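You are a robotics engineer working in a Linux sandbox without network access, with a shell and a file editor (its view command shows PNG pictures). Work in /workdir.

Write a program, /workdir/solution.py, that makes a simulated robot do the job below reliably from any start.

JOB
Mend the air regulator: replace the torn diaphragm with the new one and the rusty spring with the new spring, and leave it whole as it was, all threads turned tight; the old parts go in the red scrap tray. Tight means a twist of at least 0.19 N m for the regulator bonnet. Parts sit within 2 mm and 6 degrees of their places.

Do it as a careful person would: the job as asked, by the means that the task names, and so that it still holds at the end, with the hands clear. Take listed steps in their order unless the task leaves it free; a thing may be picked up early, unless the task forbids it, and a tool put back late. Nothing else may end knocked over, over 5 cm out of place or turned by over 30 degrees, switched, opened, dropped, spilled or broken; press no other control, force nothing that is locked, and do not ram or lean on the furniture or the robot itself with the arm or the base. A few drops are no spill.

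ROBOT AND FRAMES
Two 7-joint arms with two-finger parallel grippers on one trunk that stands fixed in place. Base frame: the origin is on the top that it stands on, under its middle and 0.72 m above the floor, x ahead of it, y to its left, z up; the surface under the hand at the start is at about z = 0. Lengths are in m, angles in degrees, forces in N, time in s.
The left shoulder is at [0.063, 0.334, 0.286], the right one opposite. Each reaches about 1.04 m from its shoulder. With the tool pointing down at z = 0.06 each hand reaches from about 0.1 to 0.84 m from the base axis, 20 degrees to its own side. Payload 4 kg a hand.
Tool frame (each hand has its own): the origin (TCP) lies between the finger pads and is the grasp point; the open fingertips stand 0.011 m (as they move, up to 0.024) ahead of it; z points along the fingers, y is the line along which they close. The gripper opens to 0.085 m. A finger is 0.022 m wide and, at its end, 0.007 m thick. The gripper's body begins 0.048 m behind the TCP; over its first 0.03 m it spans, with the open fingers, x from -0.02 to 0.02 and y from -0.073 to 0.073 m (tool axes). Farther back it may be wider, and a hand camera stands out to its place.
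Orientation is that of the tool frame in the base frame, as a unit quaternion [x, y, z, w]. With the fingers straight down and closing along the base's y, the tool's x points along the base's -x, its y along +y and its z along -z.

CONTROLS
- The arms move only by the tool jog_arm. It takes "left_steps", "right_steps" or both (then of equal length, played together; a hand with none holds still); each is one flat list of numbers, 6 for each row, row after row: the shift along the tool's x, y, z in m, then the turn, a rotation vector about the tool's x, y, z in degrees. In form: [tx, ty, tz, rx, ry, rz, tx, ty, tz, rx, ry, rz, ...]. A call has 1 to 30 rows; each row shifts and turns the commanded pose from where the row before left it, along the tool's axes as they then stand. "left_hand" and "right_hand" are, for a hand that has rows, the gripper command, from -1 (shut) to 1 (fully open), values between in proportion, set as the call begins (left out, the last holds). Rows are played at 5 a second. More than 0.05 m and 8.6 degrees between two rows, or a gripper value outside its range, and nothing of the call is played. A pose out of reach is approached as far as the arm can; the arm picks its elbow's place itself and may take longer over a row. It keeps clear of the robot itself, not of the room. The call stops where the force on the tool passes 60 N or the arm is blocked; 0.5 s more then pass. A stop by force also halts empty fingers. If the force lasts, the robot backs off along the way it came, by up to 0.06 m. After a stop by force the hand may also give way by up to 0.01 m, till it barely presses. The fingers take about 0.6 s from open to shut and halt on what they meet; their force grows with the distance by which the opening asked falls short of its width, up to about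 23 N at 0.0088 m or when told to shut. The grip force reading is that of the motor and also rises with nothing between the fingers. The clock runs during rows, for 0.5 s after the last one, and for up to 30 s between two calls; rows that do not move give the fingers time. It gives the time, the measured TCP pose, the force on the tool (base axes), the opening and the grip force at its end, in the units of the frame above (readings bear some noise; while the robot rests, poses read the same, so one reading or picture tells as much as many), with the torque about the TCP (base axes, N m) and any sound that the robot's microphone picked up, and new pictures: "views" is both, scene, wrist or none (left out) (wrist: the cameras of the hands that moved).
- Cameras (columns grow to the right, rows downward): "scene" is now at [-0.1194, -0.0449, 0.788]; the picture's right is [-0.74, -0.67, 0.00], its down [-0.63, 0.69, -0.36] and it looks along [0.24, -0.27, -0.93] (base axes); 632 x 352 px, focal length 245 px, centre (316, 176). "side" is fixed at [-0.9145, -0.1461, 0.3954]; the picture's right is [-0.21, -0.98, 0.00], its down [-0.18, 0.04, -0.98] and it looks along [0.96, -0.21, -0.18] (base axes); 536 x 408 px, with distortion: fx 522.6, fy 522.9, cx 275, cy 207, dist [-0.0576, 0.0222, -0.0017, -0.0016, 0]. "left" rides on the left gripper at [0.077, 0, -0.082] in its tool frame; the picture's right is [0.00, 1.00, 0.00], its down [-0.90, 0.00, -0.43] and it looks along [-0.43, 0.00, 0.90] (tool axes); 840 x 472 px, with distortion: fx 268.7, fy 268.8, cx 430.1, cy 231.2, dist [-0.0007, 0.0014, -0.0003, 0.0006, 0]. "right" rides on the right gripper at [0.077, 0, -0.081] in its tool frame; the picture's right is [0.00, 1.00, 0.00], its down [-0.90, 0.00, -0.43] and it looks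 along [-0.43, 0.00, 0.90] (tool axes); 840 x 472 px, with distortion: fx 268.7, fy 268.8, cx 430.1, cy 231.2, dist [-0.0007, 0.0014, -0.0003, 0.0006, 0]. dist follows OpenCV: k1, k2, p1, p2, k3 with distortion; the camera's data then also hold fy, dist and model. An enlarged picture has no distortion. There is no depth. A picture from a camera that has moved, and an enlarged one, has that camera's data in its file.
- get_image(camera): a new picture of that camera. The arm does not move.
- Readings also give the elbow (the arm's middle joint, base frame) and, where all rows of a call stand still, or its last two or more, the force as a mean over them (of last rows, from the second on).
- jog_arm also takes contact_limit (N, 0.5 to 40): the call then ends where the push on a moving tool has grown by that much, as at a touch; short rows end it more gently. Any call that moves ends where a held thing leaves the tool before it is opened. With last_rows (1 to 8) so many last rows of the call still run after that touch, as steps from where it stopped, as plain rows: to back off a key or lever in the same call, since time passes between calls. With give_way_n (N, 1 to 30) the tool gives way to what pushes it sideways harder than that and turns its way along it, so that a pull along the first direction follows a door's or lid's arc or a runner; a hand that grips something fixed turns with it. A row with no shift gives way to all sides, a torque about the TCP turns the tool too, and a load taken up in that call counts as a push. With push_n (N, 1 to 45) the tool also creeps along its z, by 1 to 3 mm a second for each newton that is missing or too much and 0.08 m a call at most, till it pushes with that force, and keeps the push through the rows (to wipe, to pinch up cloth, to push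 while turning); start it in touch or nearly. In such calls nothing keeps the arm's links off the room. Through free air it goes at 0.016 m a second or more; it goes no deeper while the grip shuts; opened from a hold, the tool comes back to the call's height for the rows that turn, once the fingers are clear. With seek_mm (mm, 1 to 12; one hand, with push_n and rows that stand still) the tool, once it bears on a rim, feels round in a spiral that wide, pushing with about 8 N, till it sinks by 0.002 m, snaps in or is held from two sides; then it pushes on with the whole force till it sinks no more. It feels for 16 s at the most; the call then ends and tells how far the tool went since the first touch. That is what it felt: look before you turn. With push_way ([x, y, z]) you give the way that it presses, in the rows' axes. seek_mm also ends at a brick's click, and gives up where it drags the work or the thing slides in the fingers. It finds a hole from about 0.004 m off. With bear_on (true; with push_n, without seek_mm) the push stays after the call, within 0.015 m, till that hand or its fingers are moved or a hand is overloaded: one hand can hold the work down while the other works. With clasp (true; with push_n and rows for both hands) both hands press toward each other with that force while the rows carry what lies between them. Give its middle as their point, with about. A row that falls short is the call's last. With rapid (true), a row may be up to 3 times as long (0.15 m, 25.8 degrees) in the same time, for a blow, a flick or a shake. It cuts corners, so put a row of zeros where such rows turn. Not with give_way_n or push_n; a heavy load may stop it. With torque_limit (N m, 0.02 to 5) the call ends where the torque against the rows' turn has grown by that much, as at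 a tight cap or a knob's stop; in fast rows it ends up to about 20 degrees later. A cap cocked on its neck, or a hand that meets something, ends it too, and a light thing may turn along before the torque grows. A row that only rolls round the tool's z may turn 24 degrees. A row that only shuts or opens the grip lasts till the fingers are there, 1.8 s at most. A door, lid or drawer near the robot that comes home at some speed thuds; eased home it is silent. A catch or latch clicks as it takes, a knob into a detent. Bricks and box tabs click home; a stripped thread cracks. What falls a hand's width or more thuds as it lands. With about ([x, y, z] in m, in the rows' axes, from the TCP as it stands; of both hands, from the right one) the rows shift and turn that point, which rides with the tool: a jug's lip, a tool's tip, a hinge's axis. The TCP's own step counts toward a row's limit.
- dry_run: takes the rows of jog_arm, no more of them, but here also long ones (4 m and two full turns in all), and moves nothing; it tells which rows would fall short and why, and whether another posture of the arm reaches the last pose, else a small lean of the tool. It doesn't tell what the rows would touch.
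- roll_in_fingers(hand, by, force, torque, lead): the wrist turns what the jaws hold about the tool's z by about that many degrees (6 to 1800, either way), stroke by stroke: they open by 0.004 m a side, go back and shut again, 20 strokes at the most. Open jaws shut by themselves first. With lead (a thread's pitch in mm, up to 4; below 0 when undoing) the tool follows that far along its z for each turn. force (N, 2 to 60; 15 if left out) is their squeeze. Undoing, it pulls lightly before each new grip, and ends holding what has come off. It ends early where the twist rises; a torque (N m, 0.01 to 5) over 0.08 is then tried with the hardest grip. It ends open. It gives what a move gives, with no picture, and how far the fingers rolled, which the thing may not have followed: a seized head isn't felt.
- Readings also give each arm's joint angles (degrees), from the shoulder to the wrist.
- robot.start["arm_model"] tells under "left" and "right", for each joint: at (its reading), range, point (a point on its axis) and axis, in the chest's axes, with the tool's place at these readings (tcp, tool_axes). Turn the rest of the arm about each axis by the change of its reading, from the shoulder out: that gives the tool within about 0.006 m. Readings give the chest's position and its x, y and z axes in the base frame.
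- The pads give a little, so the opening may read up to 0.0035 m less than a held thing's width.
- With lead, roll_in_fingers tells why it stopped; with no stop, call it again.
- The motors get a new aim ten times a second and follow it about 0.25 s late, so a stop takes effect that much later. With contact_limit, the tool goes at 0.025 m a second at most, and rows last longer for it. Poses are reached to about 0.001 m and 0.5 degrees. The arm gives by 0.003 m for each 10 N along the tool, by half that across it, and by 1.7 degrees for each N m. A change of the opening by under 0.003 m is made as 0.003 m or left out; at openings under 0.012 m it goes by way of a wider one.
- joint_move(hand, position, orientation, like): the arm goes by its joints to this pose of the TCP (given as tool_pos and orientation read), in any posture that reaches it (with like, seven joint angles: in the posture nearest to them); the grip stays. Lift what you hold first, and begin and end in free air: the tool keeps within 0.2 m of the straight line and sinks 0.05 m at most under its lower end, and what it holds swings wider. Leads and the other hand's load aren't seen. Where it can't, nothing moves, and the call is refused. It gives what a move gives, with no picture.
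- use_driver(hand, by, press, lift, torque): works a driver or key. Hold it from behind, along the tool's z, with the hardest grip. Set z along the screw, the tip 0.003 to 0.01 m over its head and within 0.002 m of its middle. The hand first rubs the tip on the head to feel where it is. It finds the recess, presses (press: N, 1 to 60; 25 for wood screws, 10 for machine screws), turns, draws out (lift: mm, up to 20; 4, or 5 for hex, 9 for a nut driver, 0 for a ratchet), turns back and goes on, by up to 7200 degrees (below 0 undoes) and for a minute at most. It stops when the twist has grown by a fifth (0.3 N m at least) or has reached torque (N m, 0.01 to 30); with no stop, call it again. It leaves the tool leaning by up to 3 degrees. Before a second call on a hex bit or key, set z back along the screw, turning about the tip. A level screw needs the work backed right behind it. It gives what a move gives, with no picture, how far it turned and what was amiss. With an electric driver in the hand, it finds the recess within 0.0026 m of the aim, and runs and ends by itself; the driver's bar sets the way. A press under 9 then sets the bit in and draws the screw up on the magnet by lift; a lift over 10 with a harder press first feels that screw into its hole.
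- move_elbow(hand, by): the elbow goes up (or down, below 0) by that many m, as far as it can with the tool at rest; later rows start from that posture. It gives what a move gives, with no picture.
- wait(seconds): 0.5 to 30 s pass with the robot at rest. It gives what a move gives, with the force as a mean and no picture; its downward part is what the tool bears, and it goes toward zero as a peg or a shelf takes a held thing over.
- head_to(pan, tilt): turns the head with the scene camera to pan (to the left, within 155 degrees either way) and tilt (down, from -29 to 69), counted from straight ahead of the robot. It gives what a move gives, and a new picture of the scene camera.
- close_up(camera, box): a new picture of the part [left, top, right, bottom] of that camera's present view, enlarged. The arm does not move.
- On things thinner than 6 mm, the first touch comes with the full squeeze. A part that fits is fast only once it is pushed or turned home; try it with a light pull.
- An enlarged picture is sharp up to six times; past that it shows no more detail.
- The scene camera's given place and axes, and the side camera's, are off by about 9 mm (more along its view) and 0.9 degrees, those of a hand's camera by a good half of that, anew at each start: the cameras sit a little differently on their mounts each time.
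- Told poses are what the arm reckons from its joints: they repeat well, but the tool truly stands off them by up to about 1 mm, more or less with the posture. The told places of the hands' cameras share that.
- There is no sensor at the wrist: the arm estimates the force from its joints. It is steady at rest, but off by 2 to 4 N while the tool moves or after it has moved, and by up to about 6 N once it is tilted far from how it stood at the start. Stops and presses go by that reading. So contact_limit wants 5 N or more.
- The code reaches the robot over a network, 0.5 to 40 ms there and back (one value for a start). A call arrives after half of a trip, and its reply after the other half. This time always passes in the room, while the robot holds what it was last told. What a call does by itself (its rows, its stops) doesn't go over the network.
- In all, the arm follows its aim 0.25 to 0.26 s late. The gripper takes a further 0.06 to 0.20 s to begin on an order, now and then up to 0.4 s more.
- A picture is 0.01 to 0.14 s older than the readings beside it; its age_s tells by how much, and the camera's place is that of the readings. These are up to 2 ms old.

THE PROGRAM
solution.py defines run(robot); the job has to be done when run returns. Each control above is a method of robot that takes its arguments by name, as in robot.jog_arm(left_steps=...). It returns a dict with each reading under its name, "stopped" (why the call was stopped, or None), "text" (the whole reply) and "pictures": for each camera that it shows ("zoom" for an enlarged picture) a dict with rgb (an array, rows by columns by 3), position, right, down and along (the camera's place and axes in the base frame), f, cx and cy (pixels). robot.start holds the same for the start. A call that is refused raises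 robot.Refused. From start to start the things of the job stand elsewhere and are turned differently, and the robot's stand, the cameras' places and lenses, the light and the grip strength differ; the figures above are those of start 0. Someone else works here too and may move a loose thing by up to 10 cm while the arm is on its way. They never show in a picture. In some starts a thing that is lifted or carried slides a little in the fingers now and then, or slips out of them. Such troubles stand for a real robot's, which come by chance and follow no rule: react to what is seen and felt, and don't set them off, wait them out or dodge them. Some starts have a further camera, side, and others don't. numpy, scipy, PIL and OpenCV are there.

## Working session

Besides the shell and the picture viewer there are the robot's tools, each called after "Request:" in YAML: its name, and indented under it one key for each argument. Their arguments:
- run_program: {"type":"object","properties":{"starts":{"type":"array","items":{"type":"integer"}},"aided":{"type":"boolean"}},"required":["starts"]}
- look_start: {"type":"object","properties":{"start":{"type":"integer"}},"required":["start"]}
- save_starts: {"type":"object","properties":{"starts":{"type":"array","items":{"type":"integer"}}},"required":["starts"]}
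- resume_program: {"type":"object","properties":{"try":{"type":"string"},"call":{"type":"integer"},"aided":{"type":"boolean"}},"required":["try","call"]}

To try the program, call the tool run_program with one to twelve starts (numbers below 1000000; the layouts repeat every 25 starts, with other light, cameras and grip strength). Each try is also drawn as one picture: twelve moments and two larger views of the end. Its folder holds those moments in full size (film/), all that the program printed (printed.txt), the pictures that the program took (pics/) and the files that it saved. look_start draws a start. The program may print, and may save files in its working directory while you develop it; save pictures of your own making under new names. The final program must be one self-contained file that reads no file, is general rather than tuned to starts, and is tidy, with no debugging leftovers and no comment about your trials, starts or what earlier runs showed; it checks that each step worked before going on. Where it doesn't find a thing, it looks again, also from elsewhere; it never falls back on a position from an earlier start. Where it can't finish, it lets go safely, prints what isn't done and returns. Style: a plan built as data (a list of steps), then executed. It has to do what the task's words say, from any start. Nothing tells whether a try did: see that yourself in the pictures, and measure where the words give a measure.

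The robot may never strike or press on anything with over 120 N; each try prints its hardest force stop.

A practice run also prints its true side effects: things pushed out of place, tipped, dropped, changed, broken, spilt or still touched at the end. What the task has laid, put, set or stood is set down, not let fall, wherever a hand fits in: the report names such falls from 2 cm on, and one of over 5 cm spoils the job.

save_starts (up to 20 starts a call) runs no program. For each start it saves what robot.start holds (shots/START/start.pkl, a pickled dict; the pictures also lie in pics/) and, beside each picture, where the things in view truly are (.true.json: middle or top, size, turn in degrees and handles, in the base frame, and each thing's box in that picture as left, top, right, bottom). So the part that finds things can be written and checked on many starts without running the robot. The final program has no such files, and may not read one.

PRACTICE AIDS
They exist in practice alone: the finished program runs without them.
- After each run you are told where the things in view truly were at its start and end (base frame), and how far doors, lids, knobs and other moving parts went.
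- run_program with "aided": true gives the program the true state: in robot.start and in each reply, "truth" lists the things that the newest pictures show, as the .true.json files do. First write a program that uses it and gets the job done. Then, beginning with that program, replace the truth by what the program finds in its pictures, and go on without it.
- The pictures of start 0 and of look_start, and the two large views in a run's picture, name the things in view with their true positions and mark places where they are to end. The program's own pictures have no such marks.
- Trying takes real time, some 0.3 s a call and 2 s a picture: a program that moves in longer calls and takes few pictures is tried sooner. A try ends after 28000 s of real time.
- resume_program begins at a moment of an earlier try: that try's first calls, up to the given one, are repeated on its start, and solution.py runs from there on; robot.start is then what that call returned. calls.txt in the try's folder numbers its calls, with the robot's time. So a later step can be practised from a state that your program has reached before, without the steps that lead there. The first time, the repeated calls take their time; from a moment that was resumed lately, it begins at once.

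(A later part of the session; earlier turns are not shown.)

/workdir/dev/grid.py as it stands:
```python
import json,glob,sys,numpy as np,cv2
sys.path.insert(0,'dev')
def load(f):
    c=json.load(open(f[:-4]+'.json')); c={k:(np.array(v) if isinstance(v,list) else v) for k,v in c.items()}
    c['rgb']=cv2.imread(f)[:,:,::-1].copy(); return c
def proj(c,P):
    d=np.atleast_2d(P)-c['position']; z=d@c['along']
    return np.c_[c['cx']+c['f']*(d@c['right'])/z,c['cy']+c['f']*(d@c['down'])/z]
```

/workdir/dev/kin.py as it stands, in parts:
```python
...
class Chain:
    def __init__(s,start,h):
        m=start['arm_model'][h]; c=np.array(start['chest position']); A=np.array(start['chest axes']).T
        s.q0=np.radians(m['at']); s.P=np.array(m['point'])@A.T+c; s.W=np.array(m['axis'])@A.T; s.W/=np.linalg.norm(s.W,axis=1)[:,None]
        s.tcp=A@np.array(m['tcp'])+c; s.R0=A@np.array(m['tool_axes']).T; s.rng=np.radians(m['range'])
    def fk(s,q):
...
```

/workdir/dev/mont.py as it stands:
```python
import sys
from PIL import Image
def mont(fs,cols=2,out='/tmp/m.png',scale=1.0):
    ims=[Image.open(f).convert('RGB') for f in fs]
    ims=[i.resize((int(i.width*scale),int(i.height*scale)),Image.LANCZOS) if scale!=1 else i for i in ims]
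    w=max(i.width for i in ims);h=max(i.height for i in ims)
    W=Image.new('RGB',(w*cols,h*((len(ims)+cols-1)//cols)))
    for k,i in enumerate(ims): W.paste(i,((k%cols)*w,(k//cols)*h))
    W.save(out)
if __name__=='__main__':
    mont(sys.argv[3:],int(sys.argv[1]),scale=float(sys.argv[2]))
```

View /tmp/m.png

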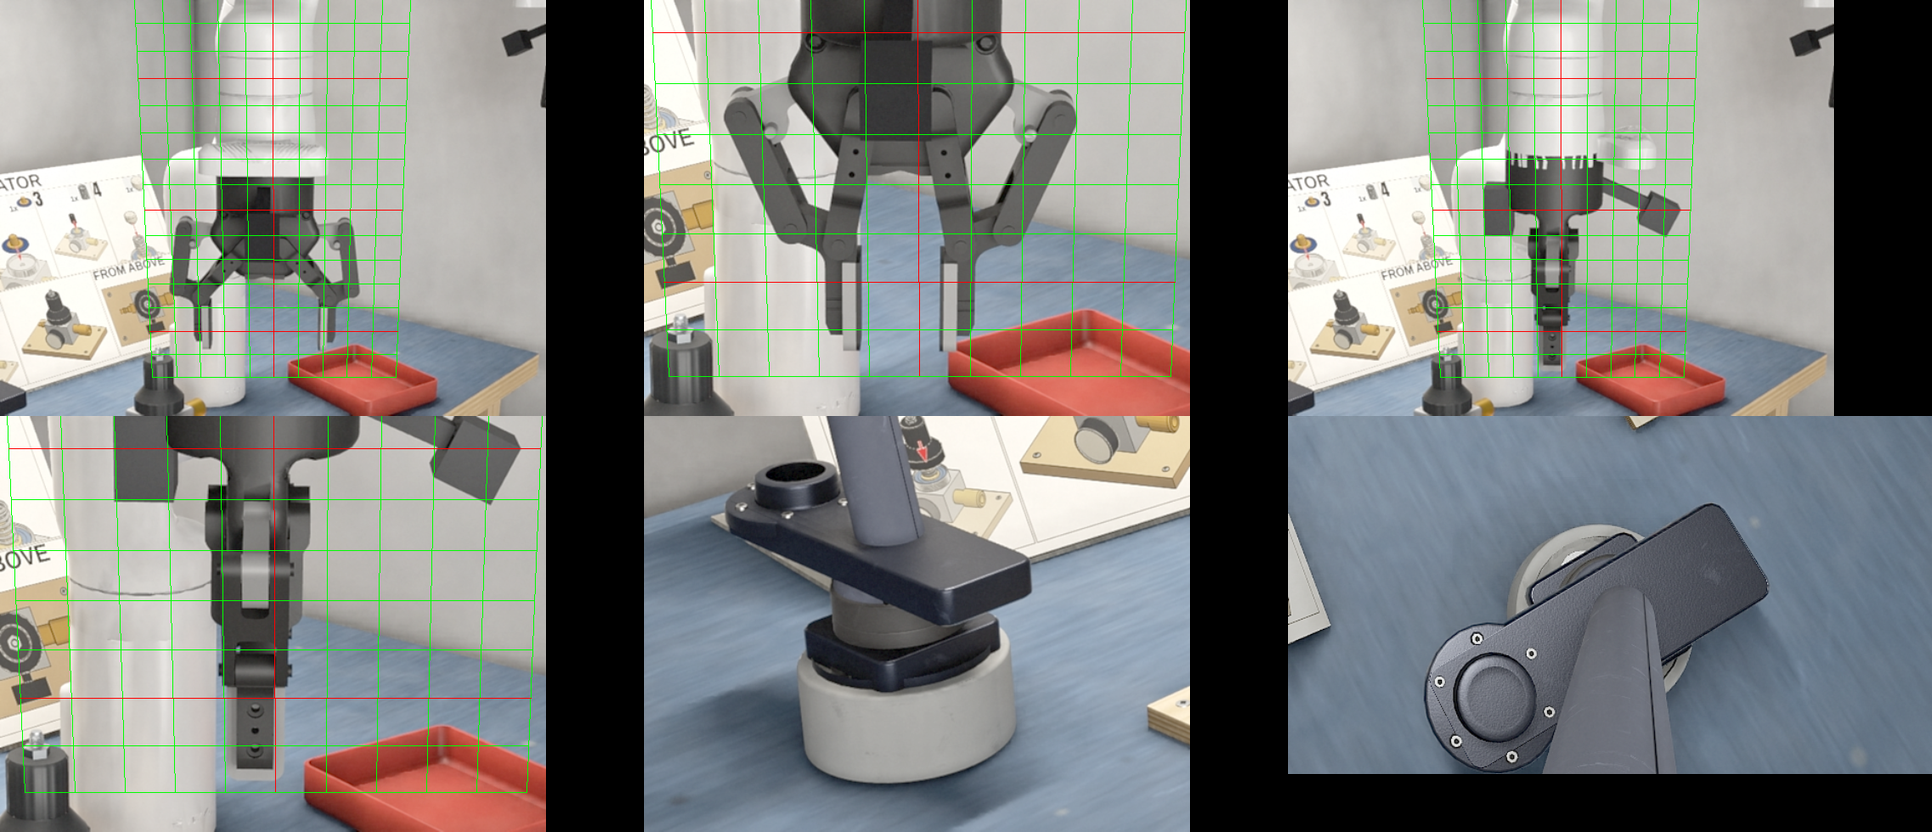

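```bash
cd /workdir; df -h . | tail -1; mkdir -p src; cat > src/10_kin.py <<'EOF'
# --------------------------------------------------------------------------- geometry

UP = np.array([0.0, 0.0, 1.0])


def vec(x, y, z=0.0):
    return np.array([x, y, z], float)


def at_height(point, z):
    return vec(point[0], point[1], z)


def norm(v):
    return np.linalg.norm(v, axis=-1)


def wrap(degrees):
    return (degrees + 180.0) % 360.0 - 180.0


def turn(rotvec):
    """Rotation matrices of rotation vectors (radians), for any leading shape."""
    rotvec = np.asarray(rotvec, float)
    return Rotation.from_rotvec(rotvec.reshape(-1, 3)).as_matrix().reshape(rotvec.shape + (3,))


def about_z(degrees):
    return turn(np.radians(np.asarray(degrees, float))[..., None] * UP)


def apply(rot, points):
    return (rot @ points[..., None])[..., 0]


def tool_frame(yaw, tilt):
    """Fingers down, camera side towards the bearing yaw, wrist leaning to that side by tilt."""
    lean = turn(np.radians(np.asarray(tilt, float))[..., None] * vec(0, 1))
    return about_z(yaw) @ lean @ np.diag([1.0, -1.0, -1.0])


def yaw_and_tilt(rot):
    yaw = np.degrees(np.arctan2(rot[0, 1], -rot[1, 1]))
    return yaw, np.degrees(np.arctan2(-rot[2, 0], -rot[2, 2]))


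def tip_reach(opening):
    """How far the fingertips stand ahead of the TCP at this opening."""
    return 0.024 - 0.013 * (opening / FULL_OPENING) ** 2.6


def hand_balls(opening):
    """Balls [x, y, z, radius] in the tool frame that cover the hand; the fingers come first."""
    y, tip = opening / 2, tip_reach(opening)
    fingers = [(x, s * (y + 0.005), tip - back, 0.0075)
               for s in (-1, 1) for x in (-0.005, 0.005) for back in (0.006, 0.018, 0.03)]
    joint, knuckle = vec(0, y + 0.024, tip - 0.044), vec(0, 0.056, -0.073)
    links = [(0, s * p[1], p[2], 0.016) for s in (-1, 1) for p in np.linspace(joint, knuckle, 4)]
    body = [(0, -0.022, -0.07, 0.026), (0, 0.022, -0.07, 0.026), (0, 0, -0.12, 0.042),
            (0.085, 0, -0.098, 0.022), (0.056, 0, -0.116, 0.012), (-0.042, 0, -0.097, 0.021),
            (-0.042, 0, -0.115, 0.021)] + [(0.056, y, -0.148, 0.023) for y in (-0.03, 0, 0.03)]
    return np.array(fingers + links + body)


FINGER_BALLS = 12


class Chain:
    """Kinematics of one arm; joint angles are in degrees, and any number of postures go at once."""

    def __init__(self, start, hand):
        model = start["arm_model"][hand]
        chest, chest_axes = np.array(start["chest position"]), np.array(start["chest axes"])
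        self.rest = np.array(model["at"], float)
        self.limits = np.array(model["range"], float)
        self.points = np.array(model["point"]) @ chest_axes + chest
        self.axes = np.array(model["axis"]) @ chest_axes
        self.axes /= norm(self.axes)[:, None]
        self.tcp = np.array(model["tcp"]) @ chest_axes + chest
        self.tool = Rotation.from_matrix((np.array(model["tool_axes"]) @ chest_axes).T).as_matrix()
        self.foot = at_height(self.points[0], 0.0)
        self.shoulder = at_height(self.foot, self.points[1, 2])
        self.sense = np.sign(self.axes[0, 2])
        shoulder, elbow, wrist = self.points[[1, 3, 5]]
        self.bones = norm(elbow - shoulder), norm(wrist - elbow), norm(self.tcp - wrist)
        balls = []
        for link, joint, radius in ((1, 1, 0.048), (3, 3, 0.048), (5, 5, 0.038)):
            balls += [(link, self.points[joint] + self.axes[joint] * radius * s, radius) for s in (-0.65, 0.65)]
        balls += [(2, p, 0.052) for p in np.linspace(shoulder, elbow, 10)[1:-1]]
        balls += [(4, p, r) for p, r in zip(np.linspace(elbow, wrist, 8)[1:-1], np.linspace(0.052, 0.042, 6))]
        balls += [(6, p, 0.04) for p in np.linspace(wrist, self.tcp, 9)[1:5]]
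        self.ball_link, self.ball_at, self.ball_radius = (np.array(column) for column in zip(*balls))

    def _links(self, q):
        rot, shift = [np.broadcast_to(np.eye(3), q.shape[:-1] + (3, 3))], [np.zeros(q.shape[:-1] + (3,))]
        turns = turn(np.radians(q - self.rest)[..., None] * self.axes)
        for i, point in enumerate(self.points):
            shift.append(shift[-1] + apply(rot[-1], point - turns[..., i, :, :] @ point))
            rot.append(rot[-1] @ turns[..., i, :, :])
        return np.stack(rot, -3), np.stack(shift, -2)

    def step(self, q, pos, rot, free=np.ones(7)):
        """The least change of the free joints that takes the tool to a pose, and the error before it."""
        rots, shifts = self._links(q)
        here, facing = rots[:, 7] @ self.tcp + shifts[:, 7], rots[:, 7] @ self.tool
        axes = apply(rots[:, :7], self.axes)
        arms = here[:, None] - apply(rots[:, :7], self.points) - shifts[:, :7]
        jac = np.concatenate([np.cross(axes, arms), axes], -1) * free[:, None]
        error = np.hstack([pos - here, Rotation.from_matrix(rot @ facing.swapaxes(1, 2)).as_rotvec()])
        pull = np.linalg.solve(jac.swapaxes(1, 2) @ jac + 1e-5 * np.eye(6), error[..., None])
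        return np.clip(np.degrees(jac @ pull)[..., 0], -30, 30), norm(error)

    def posture(self, pos, rot):
        """Elbow-up joint angles for tool poses, and which of the poses are truly reached."""
        upper, fore, hand = self.bones
        to_wrist = pos - rot[:, :, 2] * hand - self.shoulder
        bearing = np.degrees(np.arctan2(to_wrist[:, 1], to_wrist[:, 0]))
        span = np.clip(norm(to_wrist), 0.2, upper + fore - 0.002)
        elbow = np.degrees(np.arccos((span ** 2 - upper ** 2 - fore ** 2) / (2 * upper * fore)))
        shoulder = np.degrees(np.arctan2(norm(to_wrist[:, :2]), to_wrist[:, 2])
                              - np.arccos((span ** 2 + upper ** 2 - fore ** 2) / (2 * span * upper)))
        forearm = about_z(bearing) @ turn(np.radians(shoulder + elbow)[:, None] * vec(0, 1))
        wrist = Rotation.from_matrix(forearm.swapaxes(1, 2) @ rot @ about_z(180)).as_euler("ZYZ", degrees=True)
        q = np.column_stack([self.sense * bearing, shoulder, 0 * bearing, elbow,
                             -self.sense * wrist[:, 0], wrist[:, 1], -self.sense * wrist[:, 2]])
        for _ in range(5):
            change, error = self.step(q, pos, rot, np.array([1.0, 1, 0, 1, 1, 1, 1]))
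            q = wrap(q + change)
        return q, error < 1e-3

    def spare_angle(self, q):
        """Degrees left to the nearest limit; the turning joints count less, as the arm shuns their ends."""
        spare = np.minimum(q - self.limits[:, 0], self.limits[:, 1] - q)
        spare[..., 3] = np.minimum(spare[..., 3], q[..., 3] - 12)
        return (spare - [10, 5, 10, 2, 10, 5, 12]).min(-1)

    def balls(self, q, in_tool):
        """Centres and radii of the arm's balls, followed by those given in the tool frame."""
        rots, shifts = self._links(q)
        link = np.r_[self.ball_link, np.full(len(in_tool), 7)]
        at = np.vstack([self.ball_at, in_tool[:, :3] @ self.tool.T + self.tcp])
        return apply(rots[..., link, :, :], at) + shifts[..., link, :], np.r_[self.ball_radius, in_tool[:, 3]]


def outside(*excess):
    """Distance to a solid from the excesses along its perpendicular directions."""
    excess = np.stack(excess)
    return np.sqrt((np.maximum(excess, 0) ** 2).sum(0)) + np.minimum(excess.max(0), 0)


def box(pos, yaw, length, width, height, low=0.0):
    def distance(points):
        p = (points - pos) @ about_z(yaw)
        return outside(abs(p[..., 0]) - length / 2, abs(p[..., 1]) - width / 2,
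                       np.maximum(p[..., 2] - height, low - p[..., 2]))
    return distance


def post(pos, radius, height):
    return lambda p: outside(norm(p[..., :2] - pos[:2]) - radius, p[..., 2] - pos[2] - height)


def rod(a, b, radius):
    def distance(p):
        along = np.clip((p - a) @ (b - a) / norm(b - a) ** 2, 0, 1)
        return norm(p - a - along[..., None] * (b - a)) - radius
    return distance


def tray_solid(pos, yaw):
    outer, inner = box(pos, yaw, *TRAY), box(pos, yaw, TRAY[0] - 0.008, TRAY[1] - 0.008, 1.0, -1.0)
    return lambda p: outside(outer(p), -inner(p))


def leaflet_solid(pos, yaw):
    length, depth, height = LEAFLET

    def distance(points):
        p = (points - pos) @ about_z(yaw)
        face = (p[..., 2] * depth - (p[..., 1] + depth / 2) * height) / np.hypot(depth, height)
        section = np.maximum(face, outside(p[..., 1] - depth / 2, p[..., 2] - height))
        return outside(abs(p[..., 0]) - length / 2, section)
    return distance


MAST = [post(vec(0, 0), 0.047, 0.05), post(vec(0, 0), 0.04, 0.07), box(vec(-0.012, 0), 0, 0.17, 0.056, 0.1, 0.075),
        rod(vec(0, 0, 0.095), vec(-0.16, 0, 0.73), 0.02), rod(vec(-0.16, 0, 0.79), vec(-0.1, 0, 0.79), 0.07)]
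EOF
cat > src/00_head.py <<'EOF'
import cv2
import numpy as np
from scipy.spatial.transform import Rotation

FULL_OPENING = 0.085
TRAY = (0.13, 0.17, 0.03)
LEAFLET = (0.42, 0.193, 0.265)
BOARD = (0.16, 0.11, 0.012)


EOF
cat > dev/t_model.py <<'EOF'
import sys,pickle,json,time; sys.path.insert(0,'dev')
exec(open('src/00_head.py').read()+open('src/10_kin.py').read())
from grid import proj
np.set_printoptions(precision=3,suppress=True,linewidth=200)
k=0
for i in (0,1,9,6):
    st=pickle.load(open(f'shots/{i}/start.pkl','rb')); c=st['pictures']['side']; im=c['rgb'].copy()
    for h in ('left','right'):
        C=Chain(st,h); q=np.array([st[h+'_joint angles']],float)
        P,r=C.balls(q,hand_balls(0.085))
        for p,rr in zip(P[0],r):
            z=(p-c['position'])@c['along']
            if z>0.05: cv2.circle(im,tuple(proj(c,p)[0].astype(int)),int(c['f']*rr/z),(255,0,0),1)
        pos=np.array([st[h+'_tool_pos']]); R=Rotation.from_quat(st[h+'_orientation']).as_matrix()[None]
        print(C.posture(pos,R),q,yaw_and_tilt(R[0]),yaw_and_tilt(tool_frame(33,20)))
    g=np.stack(np.meshgrid(np.arange(-.25,.1,.004),np.arange(-.08,.08,.004),np.arange(0,.85,.004)),-1).reshape(-1,3)
    d=np.min([m(g) for m in MAST],0); m=np.zeros(im.shape[:2],np.uint8)
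    for u in proj(c,g[d<0]).astype(int): cv2.circle(m,tuple(u),2,1,-1)
    cv2.drawContours(im,cv2.findContours(m,cv2.RETR_LIST,cv2.CHAIN_APPROX_NONE)[0],-1,(0,255,0),1)
    cv2.imwrite(f'/tmp/g{k}.png',im[:,:,::-1]);k+=1
EOF
python3 dev/t_model.py; python3 dev/mont.py 2 1.3 /tmp/g[0-3].png
```

```text
/dev/vda        252G  1.6G   80G   2% /
(array([[ 39.836,  48.614,   0.   ,  30.467,   0.   , 100.916, 140.179]]), array([ True])) [[ 39.8  48.5  -0.1  30.6   0.1 100.8 140.2]] (np.float64(180.0), np.float64(-0.0)) (np.float64(33.0), np.float64(19.999999999999996))
(array([[ -28.828,   16.612,    0.   ,   82.348,    0.057,   81.136, -151.193]]), array([ True])) [[  -5.5   17.6   32.6   83.2   -9.5   82.  -141.7]] (np.float64(180.0), np.float64(-0.11459152082900123)) (np.float64(33.0), np.float64(19.999999999999996))
(array([[ 30.993,  36.301,   0.   ,  50.422,   0.064,  93.184, 149.017]]), array([ True])) [[ 24.6  37.3 -15.2  49.9   9.2  93.6 143.8]] (np.float64(180.0), np.float64(0.11459152082900123)) (np.float64(33.0), np.float64(19.999999999999996))
(array([[  5.733,  -3.267,   0.   ,  95.496,  -0.001,  87.764, 174.261]]), array([ True])) [[108.6 -30.8  62.7  96.9  27.4  97.5 134.2]] (np.float64(180.0), np.float64(-0.0)) (np.float64(33.0), np.float64(19.999999999999996))
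(array([[ 45.882,  37.122,   0.   ,  46.325,  -0.007,  96.556, 134.121]]), array([ True])) [[ 47.   37.1   2.8  46.4  -1.7  96.5 135. ]] (np.float64(180.0), np.float64(-0.0)) (np.float64(33.0), np.float64(19.999999999999996))
(array([[ -22.872,   12.73 ,    0.   ,   82.835,    0.   ,   84.431, -157.132]]), array([ True])) [[  17.3   16.5   55.    84.3  -13.5   86.2 -142.5]] (np.float64(180.0), np.float64(-0.0)) (np.float64(33.0), np.float64(19.999999999999996))
(array([[ 44.432,  36.581,   0.   ,  39.434,   0.082, 103.9  , 135.477]]), array([ True])) [[ 45.4  36.6   2.7  39.4  -1.6 104.  136.3]] (np.float64(-179.88540859376224), np.float64(0.11459140623778596)) (np.float64(33.0), np.float64(19.999999999999996))
(array([[ -21.764,    9.299,    0.   ,   85.302,   -0.047,   85.286, -158.234]]), array([ True])) [[  26.6   13.5   62.5   86.8  -11.9   86.9 -144.2]] (np.float64(180.0), np.float64(0.11459152082900123)) (np.float64(33.0), np.float64(19.999999999999996))
```

View /tmp/m.png

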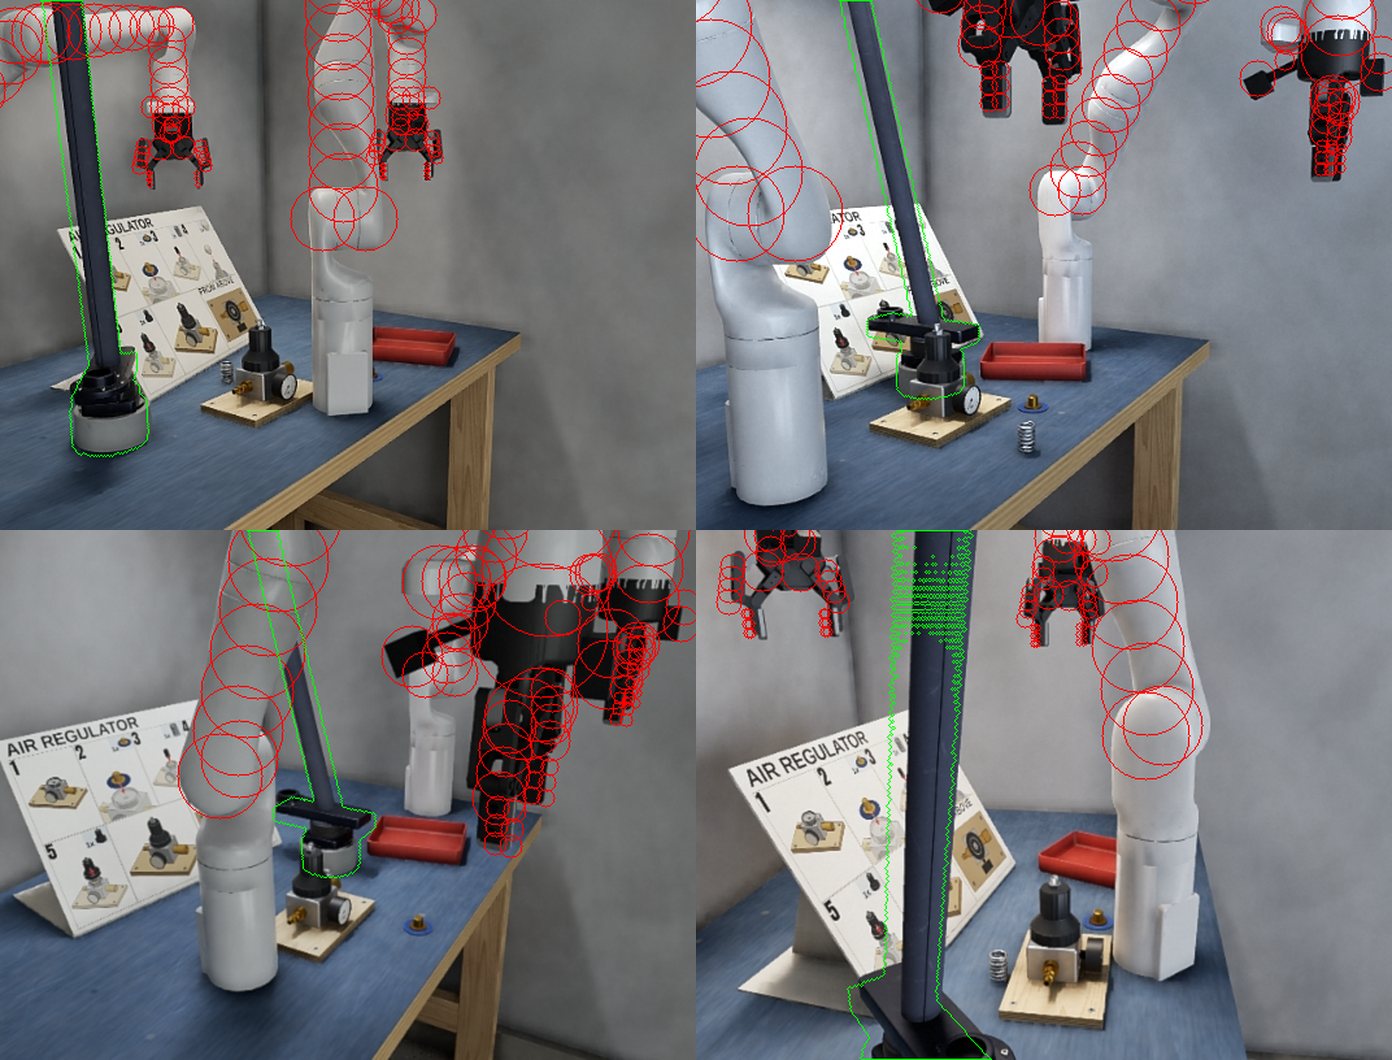

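```bash
cd /workdir && ls && ls dev src runs && cat src/00_head.py src/10_kin.py
```

```text
dev
pics
runs
shots
solution.py
src
start0
dev:
e1.py
e2.py
e3.py
e4.py
e5.py
e6.py
e7.py
e8.py
grid.py
kin.py
lib0.py
lib1.py
mont.py
t_model.py

runs:
003_start6
004_start3
005_start3
006_start3
007_start3
008_start3
009_start3
010_start3
011_start3
012_start3
013_start7
014_start7

src:
00_head.py
10_kin.py
import cv2
import numpy as np
from scipy.spatial.transform import Rotation

FULL_OPENING = 0.085
TRAY = (0.13, 0.17, 0.03)
LEAFLET = (0.42, 0.193, 0.265)
BOARD = (0.16, 0.11, 0.012)


# --------------------------------------------------------------------------- geometry

UP = np.array([0.0, 0.0, 1.0])


def vec(x, y, z=0.0):
    return np.array([x, y, z], float)


def at_height(point, z):
    return vec(point[0], point[1], z)


def norm(v):
    return np.linalg.norm(v, axis=-1)


def wrap(degrees):
    return (degrees + 180.0) % 360.0 - 180.0


def turn(rotvec):
    """Rotation matrices of rotation vectors (radians), for any leading shape."""
    rotvec = np.asarray(rotvec, float)
    return Rotation.from_rotvec(rotvec.reshape(-1, 3)).as_matrix().reshape(rotvec.shape + (3,))


def about_z(degrees):
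    return turn(np.radians(np.asarray(degrees, float))[..., None] * UP)


def apply(rot, points):
    return (rot @ points[..., None])[..., 0]


def tool_frame(yaw, tilt):
    """Fingers down, camera side towards the bearing yaw, wrist leaning to that side by tilt."""
    lean = turn(np.radians(np.asarray(tilt, float))[..., None] * vec(0, 1))
    return about_z(yaw) @ lean @ np.diag([1.0, -1.0, -1.0])


def yaw_and_tilt(rot):
    yaw = np.degrees(np.arctan2(rot[0, 1], -rot[1, 1]))
    return yaw, np.degrees(np.arctan2(-rot[2, 0], -rot[2, 2]))


def tip_reach(opening):
    """How far the fingertips stand ahead of the TCP at this opening."""
    return 0.024 - 0.013 * (opening / FULL_OPENING) ** 2.6


def hand_balls(opening):
    """Balls [x, y, z, radius] in the tool frame that cover the hand; the fingers come first."""
    y, tip = opening / 2, tip_reach(opening)
    fingers = [(x, s * (y + 0.005), tip - back, 0.0075)
               for s in (-1, 1) for x in (-0.005, 0.005) for back in (0.006, 0.018, 0.03)]
    joint, knuckle = vec(0, y + 0.024, tip - 0.044), vec(0, 0.056, -0.073)
    links = [(0, s * p[1], p[2], 0.016) for s in (-1, 1) for p in np.linspace(joint, knuckle, 4)]
    body = [(0, -0.022, -0.07, 0.026), (0, 0.022, -0.07, 0.026), (0, 0, -0.12, 0.042),
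            (0.085, 0, -0.098, 0.022), (0.056, 0, -0.116, 0.012), (-0.042, 0, -0.097, 0.021),
            (-0.042, 0, -0.115, 0.021)] + [(0.056, y, -0.148, 0.023) for y in (-0.03, 0, 0.03)]
    return np.array(fingers + links + body)


FINGER_BALLS = 12


class Chain:
    """Kinematics of one arm; joint angles are in degrees, and any number of postures go at once."""

    def __init__(self, start, hand):
        model = start["arm_model"][hand]
        chest, chest_axes = np.array(start["chest position"]), np.array(start["chest axes"])
        self.rest = np.array(model["at"], float)
        self.limits = np.array(model["range"], float)
        self.points = np.array(model["point"]) @ chest_axes + chest
        self.axes = np.array(model["axis"]) @ chest_axes
        self.axes /= norm(self.axes)[:, None]
        self.tcp = np.array(model["tcp"]) @ chest_axes + chest
        self.tool = Rotation.from_matrix((np.array(model["tool_axes"]) @ chest_axes).T).as_matrix()
        self.foot = at_height(self.points[0], 0.0)
        self.shoulder = at_height(self.foot, self.points[1, 2])
        self.sense = np.sign(self.axes[0, 2])
        shoulder, elbow, wrist = self.points[[1, 3, 5]]
        self.bones = norm(elbow - shoulder), norm(wrist - elbow), norm(self.tcp - wrist)
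        balls = []
        for link, joint, radius in ((1, 1, 0.048), (3, 3, 0.048), (5, 5, 0.038)):
            balls += [(link, self.points[joint] + self.axes[joint] * radius * s, radius) for s in (-0.65, 0.65)]
        balls += [(2, p, 0.052) for p in np.linspace(shoulder, elbow, 10)[1:-1]]
        balls += [(4, p, r) for p, r in zip(np.linspace(elbow, wrist, 8)[1:-1], np.linspace(0.052, 0.042, 6))]
        balls += [(6, p, 0.04) for p in np.linspace(wrist, self.tcp, 9)[1:5]]
        self.ball_link, self.ball_at, self.ball_radius = (np.array(column) for column in zip(*balls))

    def _links(self, q):
        rot, shift = [np.broadcast_to(np.eye(3), q.shape[:-1] + (3, 3))], [np.zeros(q.shape[:-1] + (3,))]
        turns = turn(np.radians(q - self.rest)[..., None] * self.axes)
        for i, point in enumerate(self.points):
            shift.append(shift[-1] + apply(rot[-1], point - turns[..., i, :, :] @ point))
            rot.append(rot[-1] @ turns[..., i, :, :])
        return np.stack(rot, -3), np.stack(shift, -2)

    def step(self, q, pos, rot, free=np.ones(7)):
        """The least change of the free joints that takes the tool to a pose, and the error before it."""
        rots, shifts = self._links(q)
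        here, facing = rots[:, 7] @ self.tcp + shifts[:, 7], rots[:, 7] @ self.tool
        axes = apply(rots[:, :7], self.axes)
        arms = here[:, None] - apply(rots[:, :7], self.points) - shifts[:, :7]
        jac = np.concatenate([np.cross(axes, arms), axes], -1) * free[:, None]
        error = np.hstack([pos - here, Rotation.from_matrix(rot @ facing.swapaxes(1, 2)).as_rotvec()])
        pull = np.linalg.solve(jac.swapaxes(1, 2) @ jac + 1e-5 * np.eye(6), error[..., None])
        return np.clip(np.degrees(jac @ pull)[..., 0], -30, 30), norm(error)

    def posture(self, pos, rot):
        """Elbow-up joint angles for tool poses, and which of the poses are truly reached."""
        upper, fore, hand = self.bones
        to_wrist = pos - rot[:, :, 2] * hand - self.shoulder
        bearing = np.degrees(np.arctan2(to_wrist[:, 1], to_wrist[:, 0]))
        span = np.clip(norm(to_wrist), 0.2, upper + fore - 0.002)
        elbow = np.degrees(np.arccos((span ** 2 - upper ** 2 - fore ** 2) / (2 * upper * fore)))
        shoulder = np.degrees(np.arctan2(norm(to_wrist[:, :2]), to_wrist[:, 2])
                              - np.arccos((span ** 2 + upper ** 2 - fore ** 2) / (2 * span * upper)))
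        forearm = about_z(bearing) @ turn(np.radians(shoulder + elbow)[:, None] * vec(0, 1))
        wrist = Rotation.from_matrix(forearm.swapaxes(1, 2) @ rot @ about_z(180)).as_euler("ZYZ", degrees=True)
        q = np.column_stack([self.sense * bearing, shoulder, 0 * bearing, elbow,
                             -self.sense * wrist[:, 0], wrist[:, 1], -self.sense * wrist[:, 2]])
        for _ in range(5):
            change, error = self.step(q, pos, rot, np.array([1.0, 1, 0, 1, 1, 1, 1]))
            q = wrap(q + change)
        return q, error < 1e-3

    def spare_angle(self, q):
        """Degrees left to the nearest limit; the turning joints count less, as the arm shuns their ends."""
        spare = np.minimum(q - self.limits[:, 0], self.limits[:, 1] - q)
        spare[..., 3] = np.minimum(spare[..., 3], q[..., 3] - 12)
        return (spare - [10, 5, 10, 2, 10, 5, 12]).min(-1)

    def balls(self, q, in_tool):
        """Centres and radii of the arm's balls, followed by those given in the tool frame."""
        rots, shifts = self._links(q)
        link = np.r_[self.ball_link, np.full(len(in_tool), 7)]
        at = np.vstack([self.ball_at, in_tool[:, :3] @ self.tool.T + self.tcp])
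        return apply(rots[..., link, :, :], at) + shifts[..., link, :], np.r_[self.ball_radius, in_tool[:, 3]]


def outside(*excess):
    """Distance to a solid from the excesses along its perpendicular directions."""
    excess = np.stack(excess)
    return np.sqrt((np.maximum(excess, 0) ** 2).sum(0)) + np.minimum(excess.max(0), 0)


def box(pos, yaw, length, width, height, low=0.0):
    def distance(points):
        p = (points - pos) @ about_z(yaw)
        return outside(abs(p[..., 0]) - length / 2, abs(p[..., 1]) - width / 2,
                       np.maximum(p[..., 2] - height, low - p[..., 2]))
    return distance


def post(pos, radius, height):
    return lambda p: outside(norm(p[..., :2] - pos[:2]) - radius, p[..., 2] - pos[2] - height)


def rod(a, b, radius):
    def distance(p):
        along = np.clip((p - a) @ (b - a) / norm(b - a) ** 2, 0, 1)
        return norm(p - a - along[..., None] * (b - a)) - radius
    return distance


def tray_solid(pos, yaw):
    outer, inner = box(pos, yaw, *TRAY), box(pos, yaw, TRAY[0] - 0.008, TRAY[1] - 0.008, 1.0, -1.0)
    return lambda p: outside(outer(p), -inner(p))


def leaflet_solid(pos, yaw):
    length, depth, height = LEAFLET

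    def distance(points):
        p = (points - pos) @ about_z(yaw)
        face = (p[..., 2] * depth - (p[..., 1] + depth / 2) * height) / np.hypot(depth, height)
        section = np.maximum(face, outside(p[..., 1] - depth / 2, p[..., 2] - height))
        return outside(abs(p[..., 0]) - length / 2, section)
    return distance


MAST = [post(vec(0, 0), 0.047, 0.05), post(vec(0, 0), 0.04, 0.07), box(vec(-0.012, 0), 0, 0.17, 0.056, 0.1, 0.075),
        rod(vec(0, 0, 0.095), vec(-0.16, 0, 0.73), 0.02), rod(vec(-0.16, 0, 0.79), vec(-0.1, 0, 0.79), 0.07)]
```

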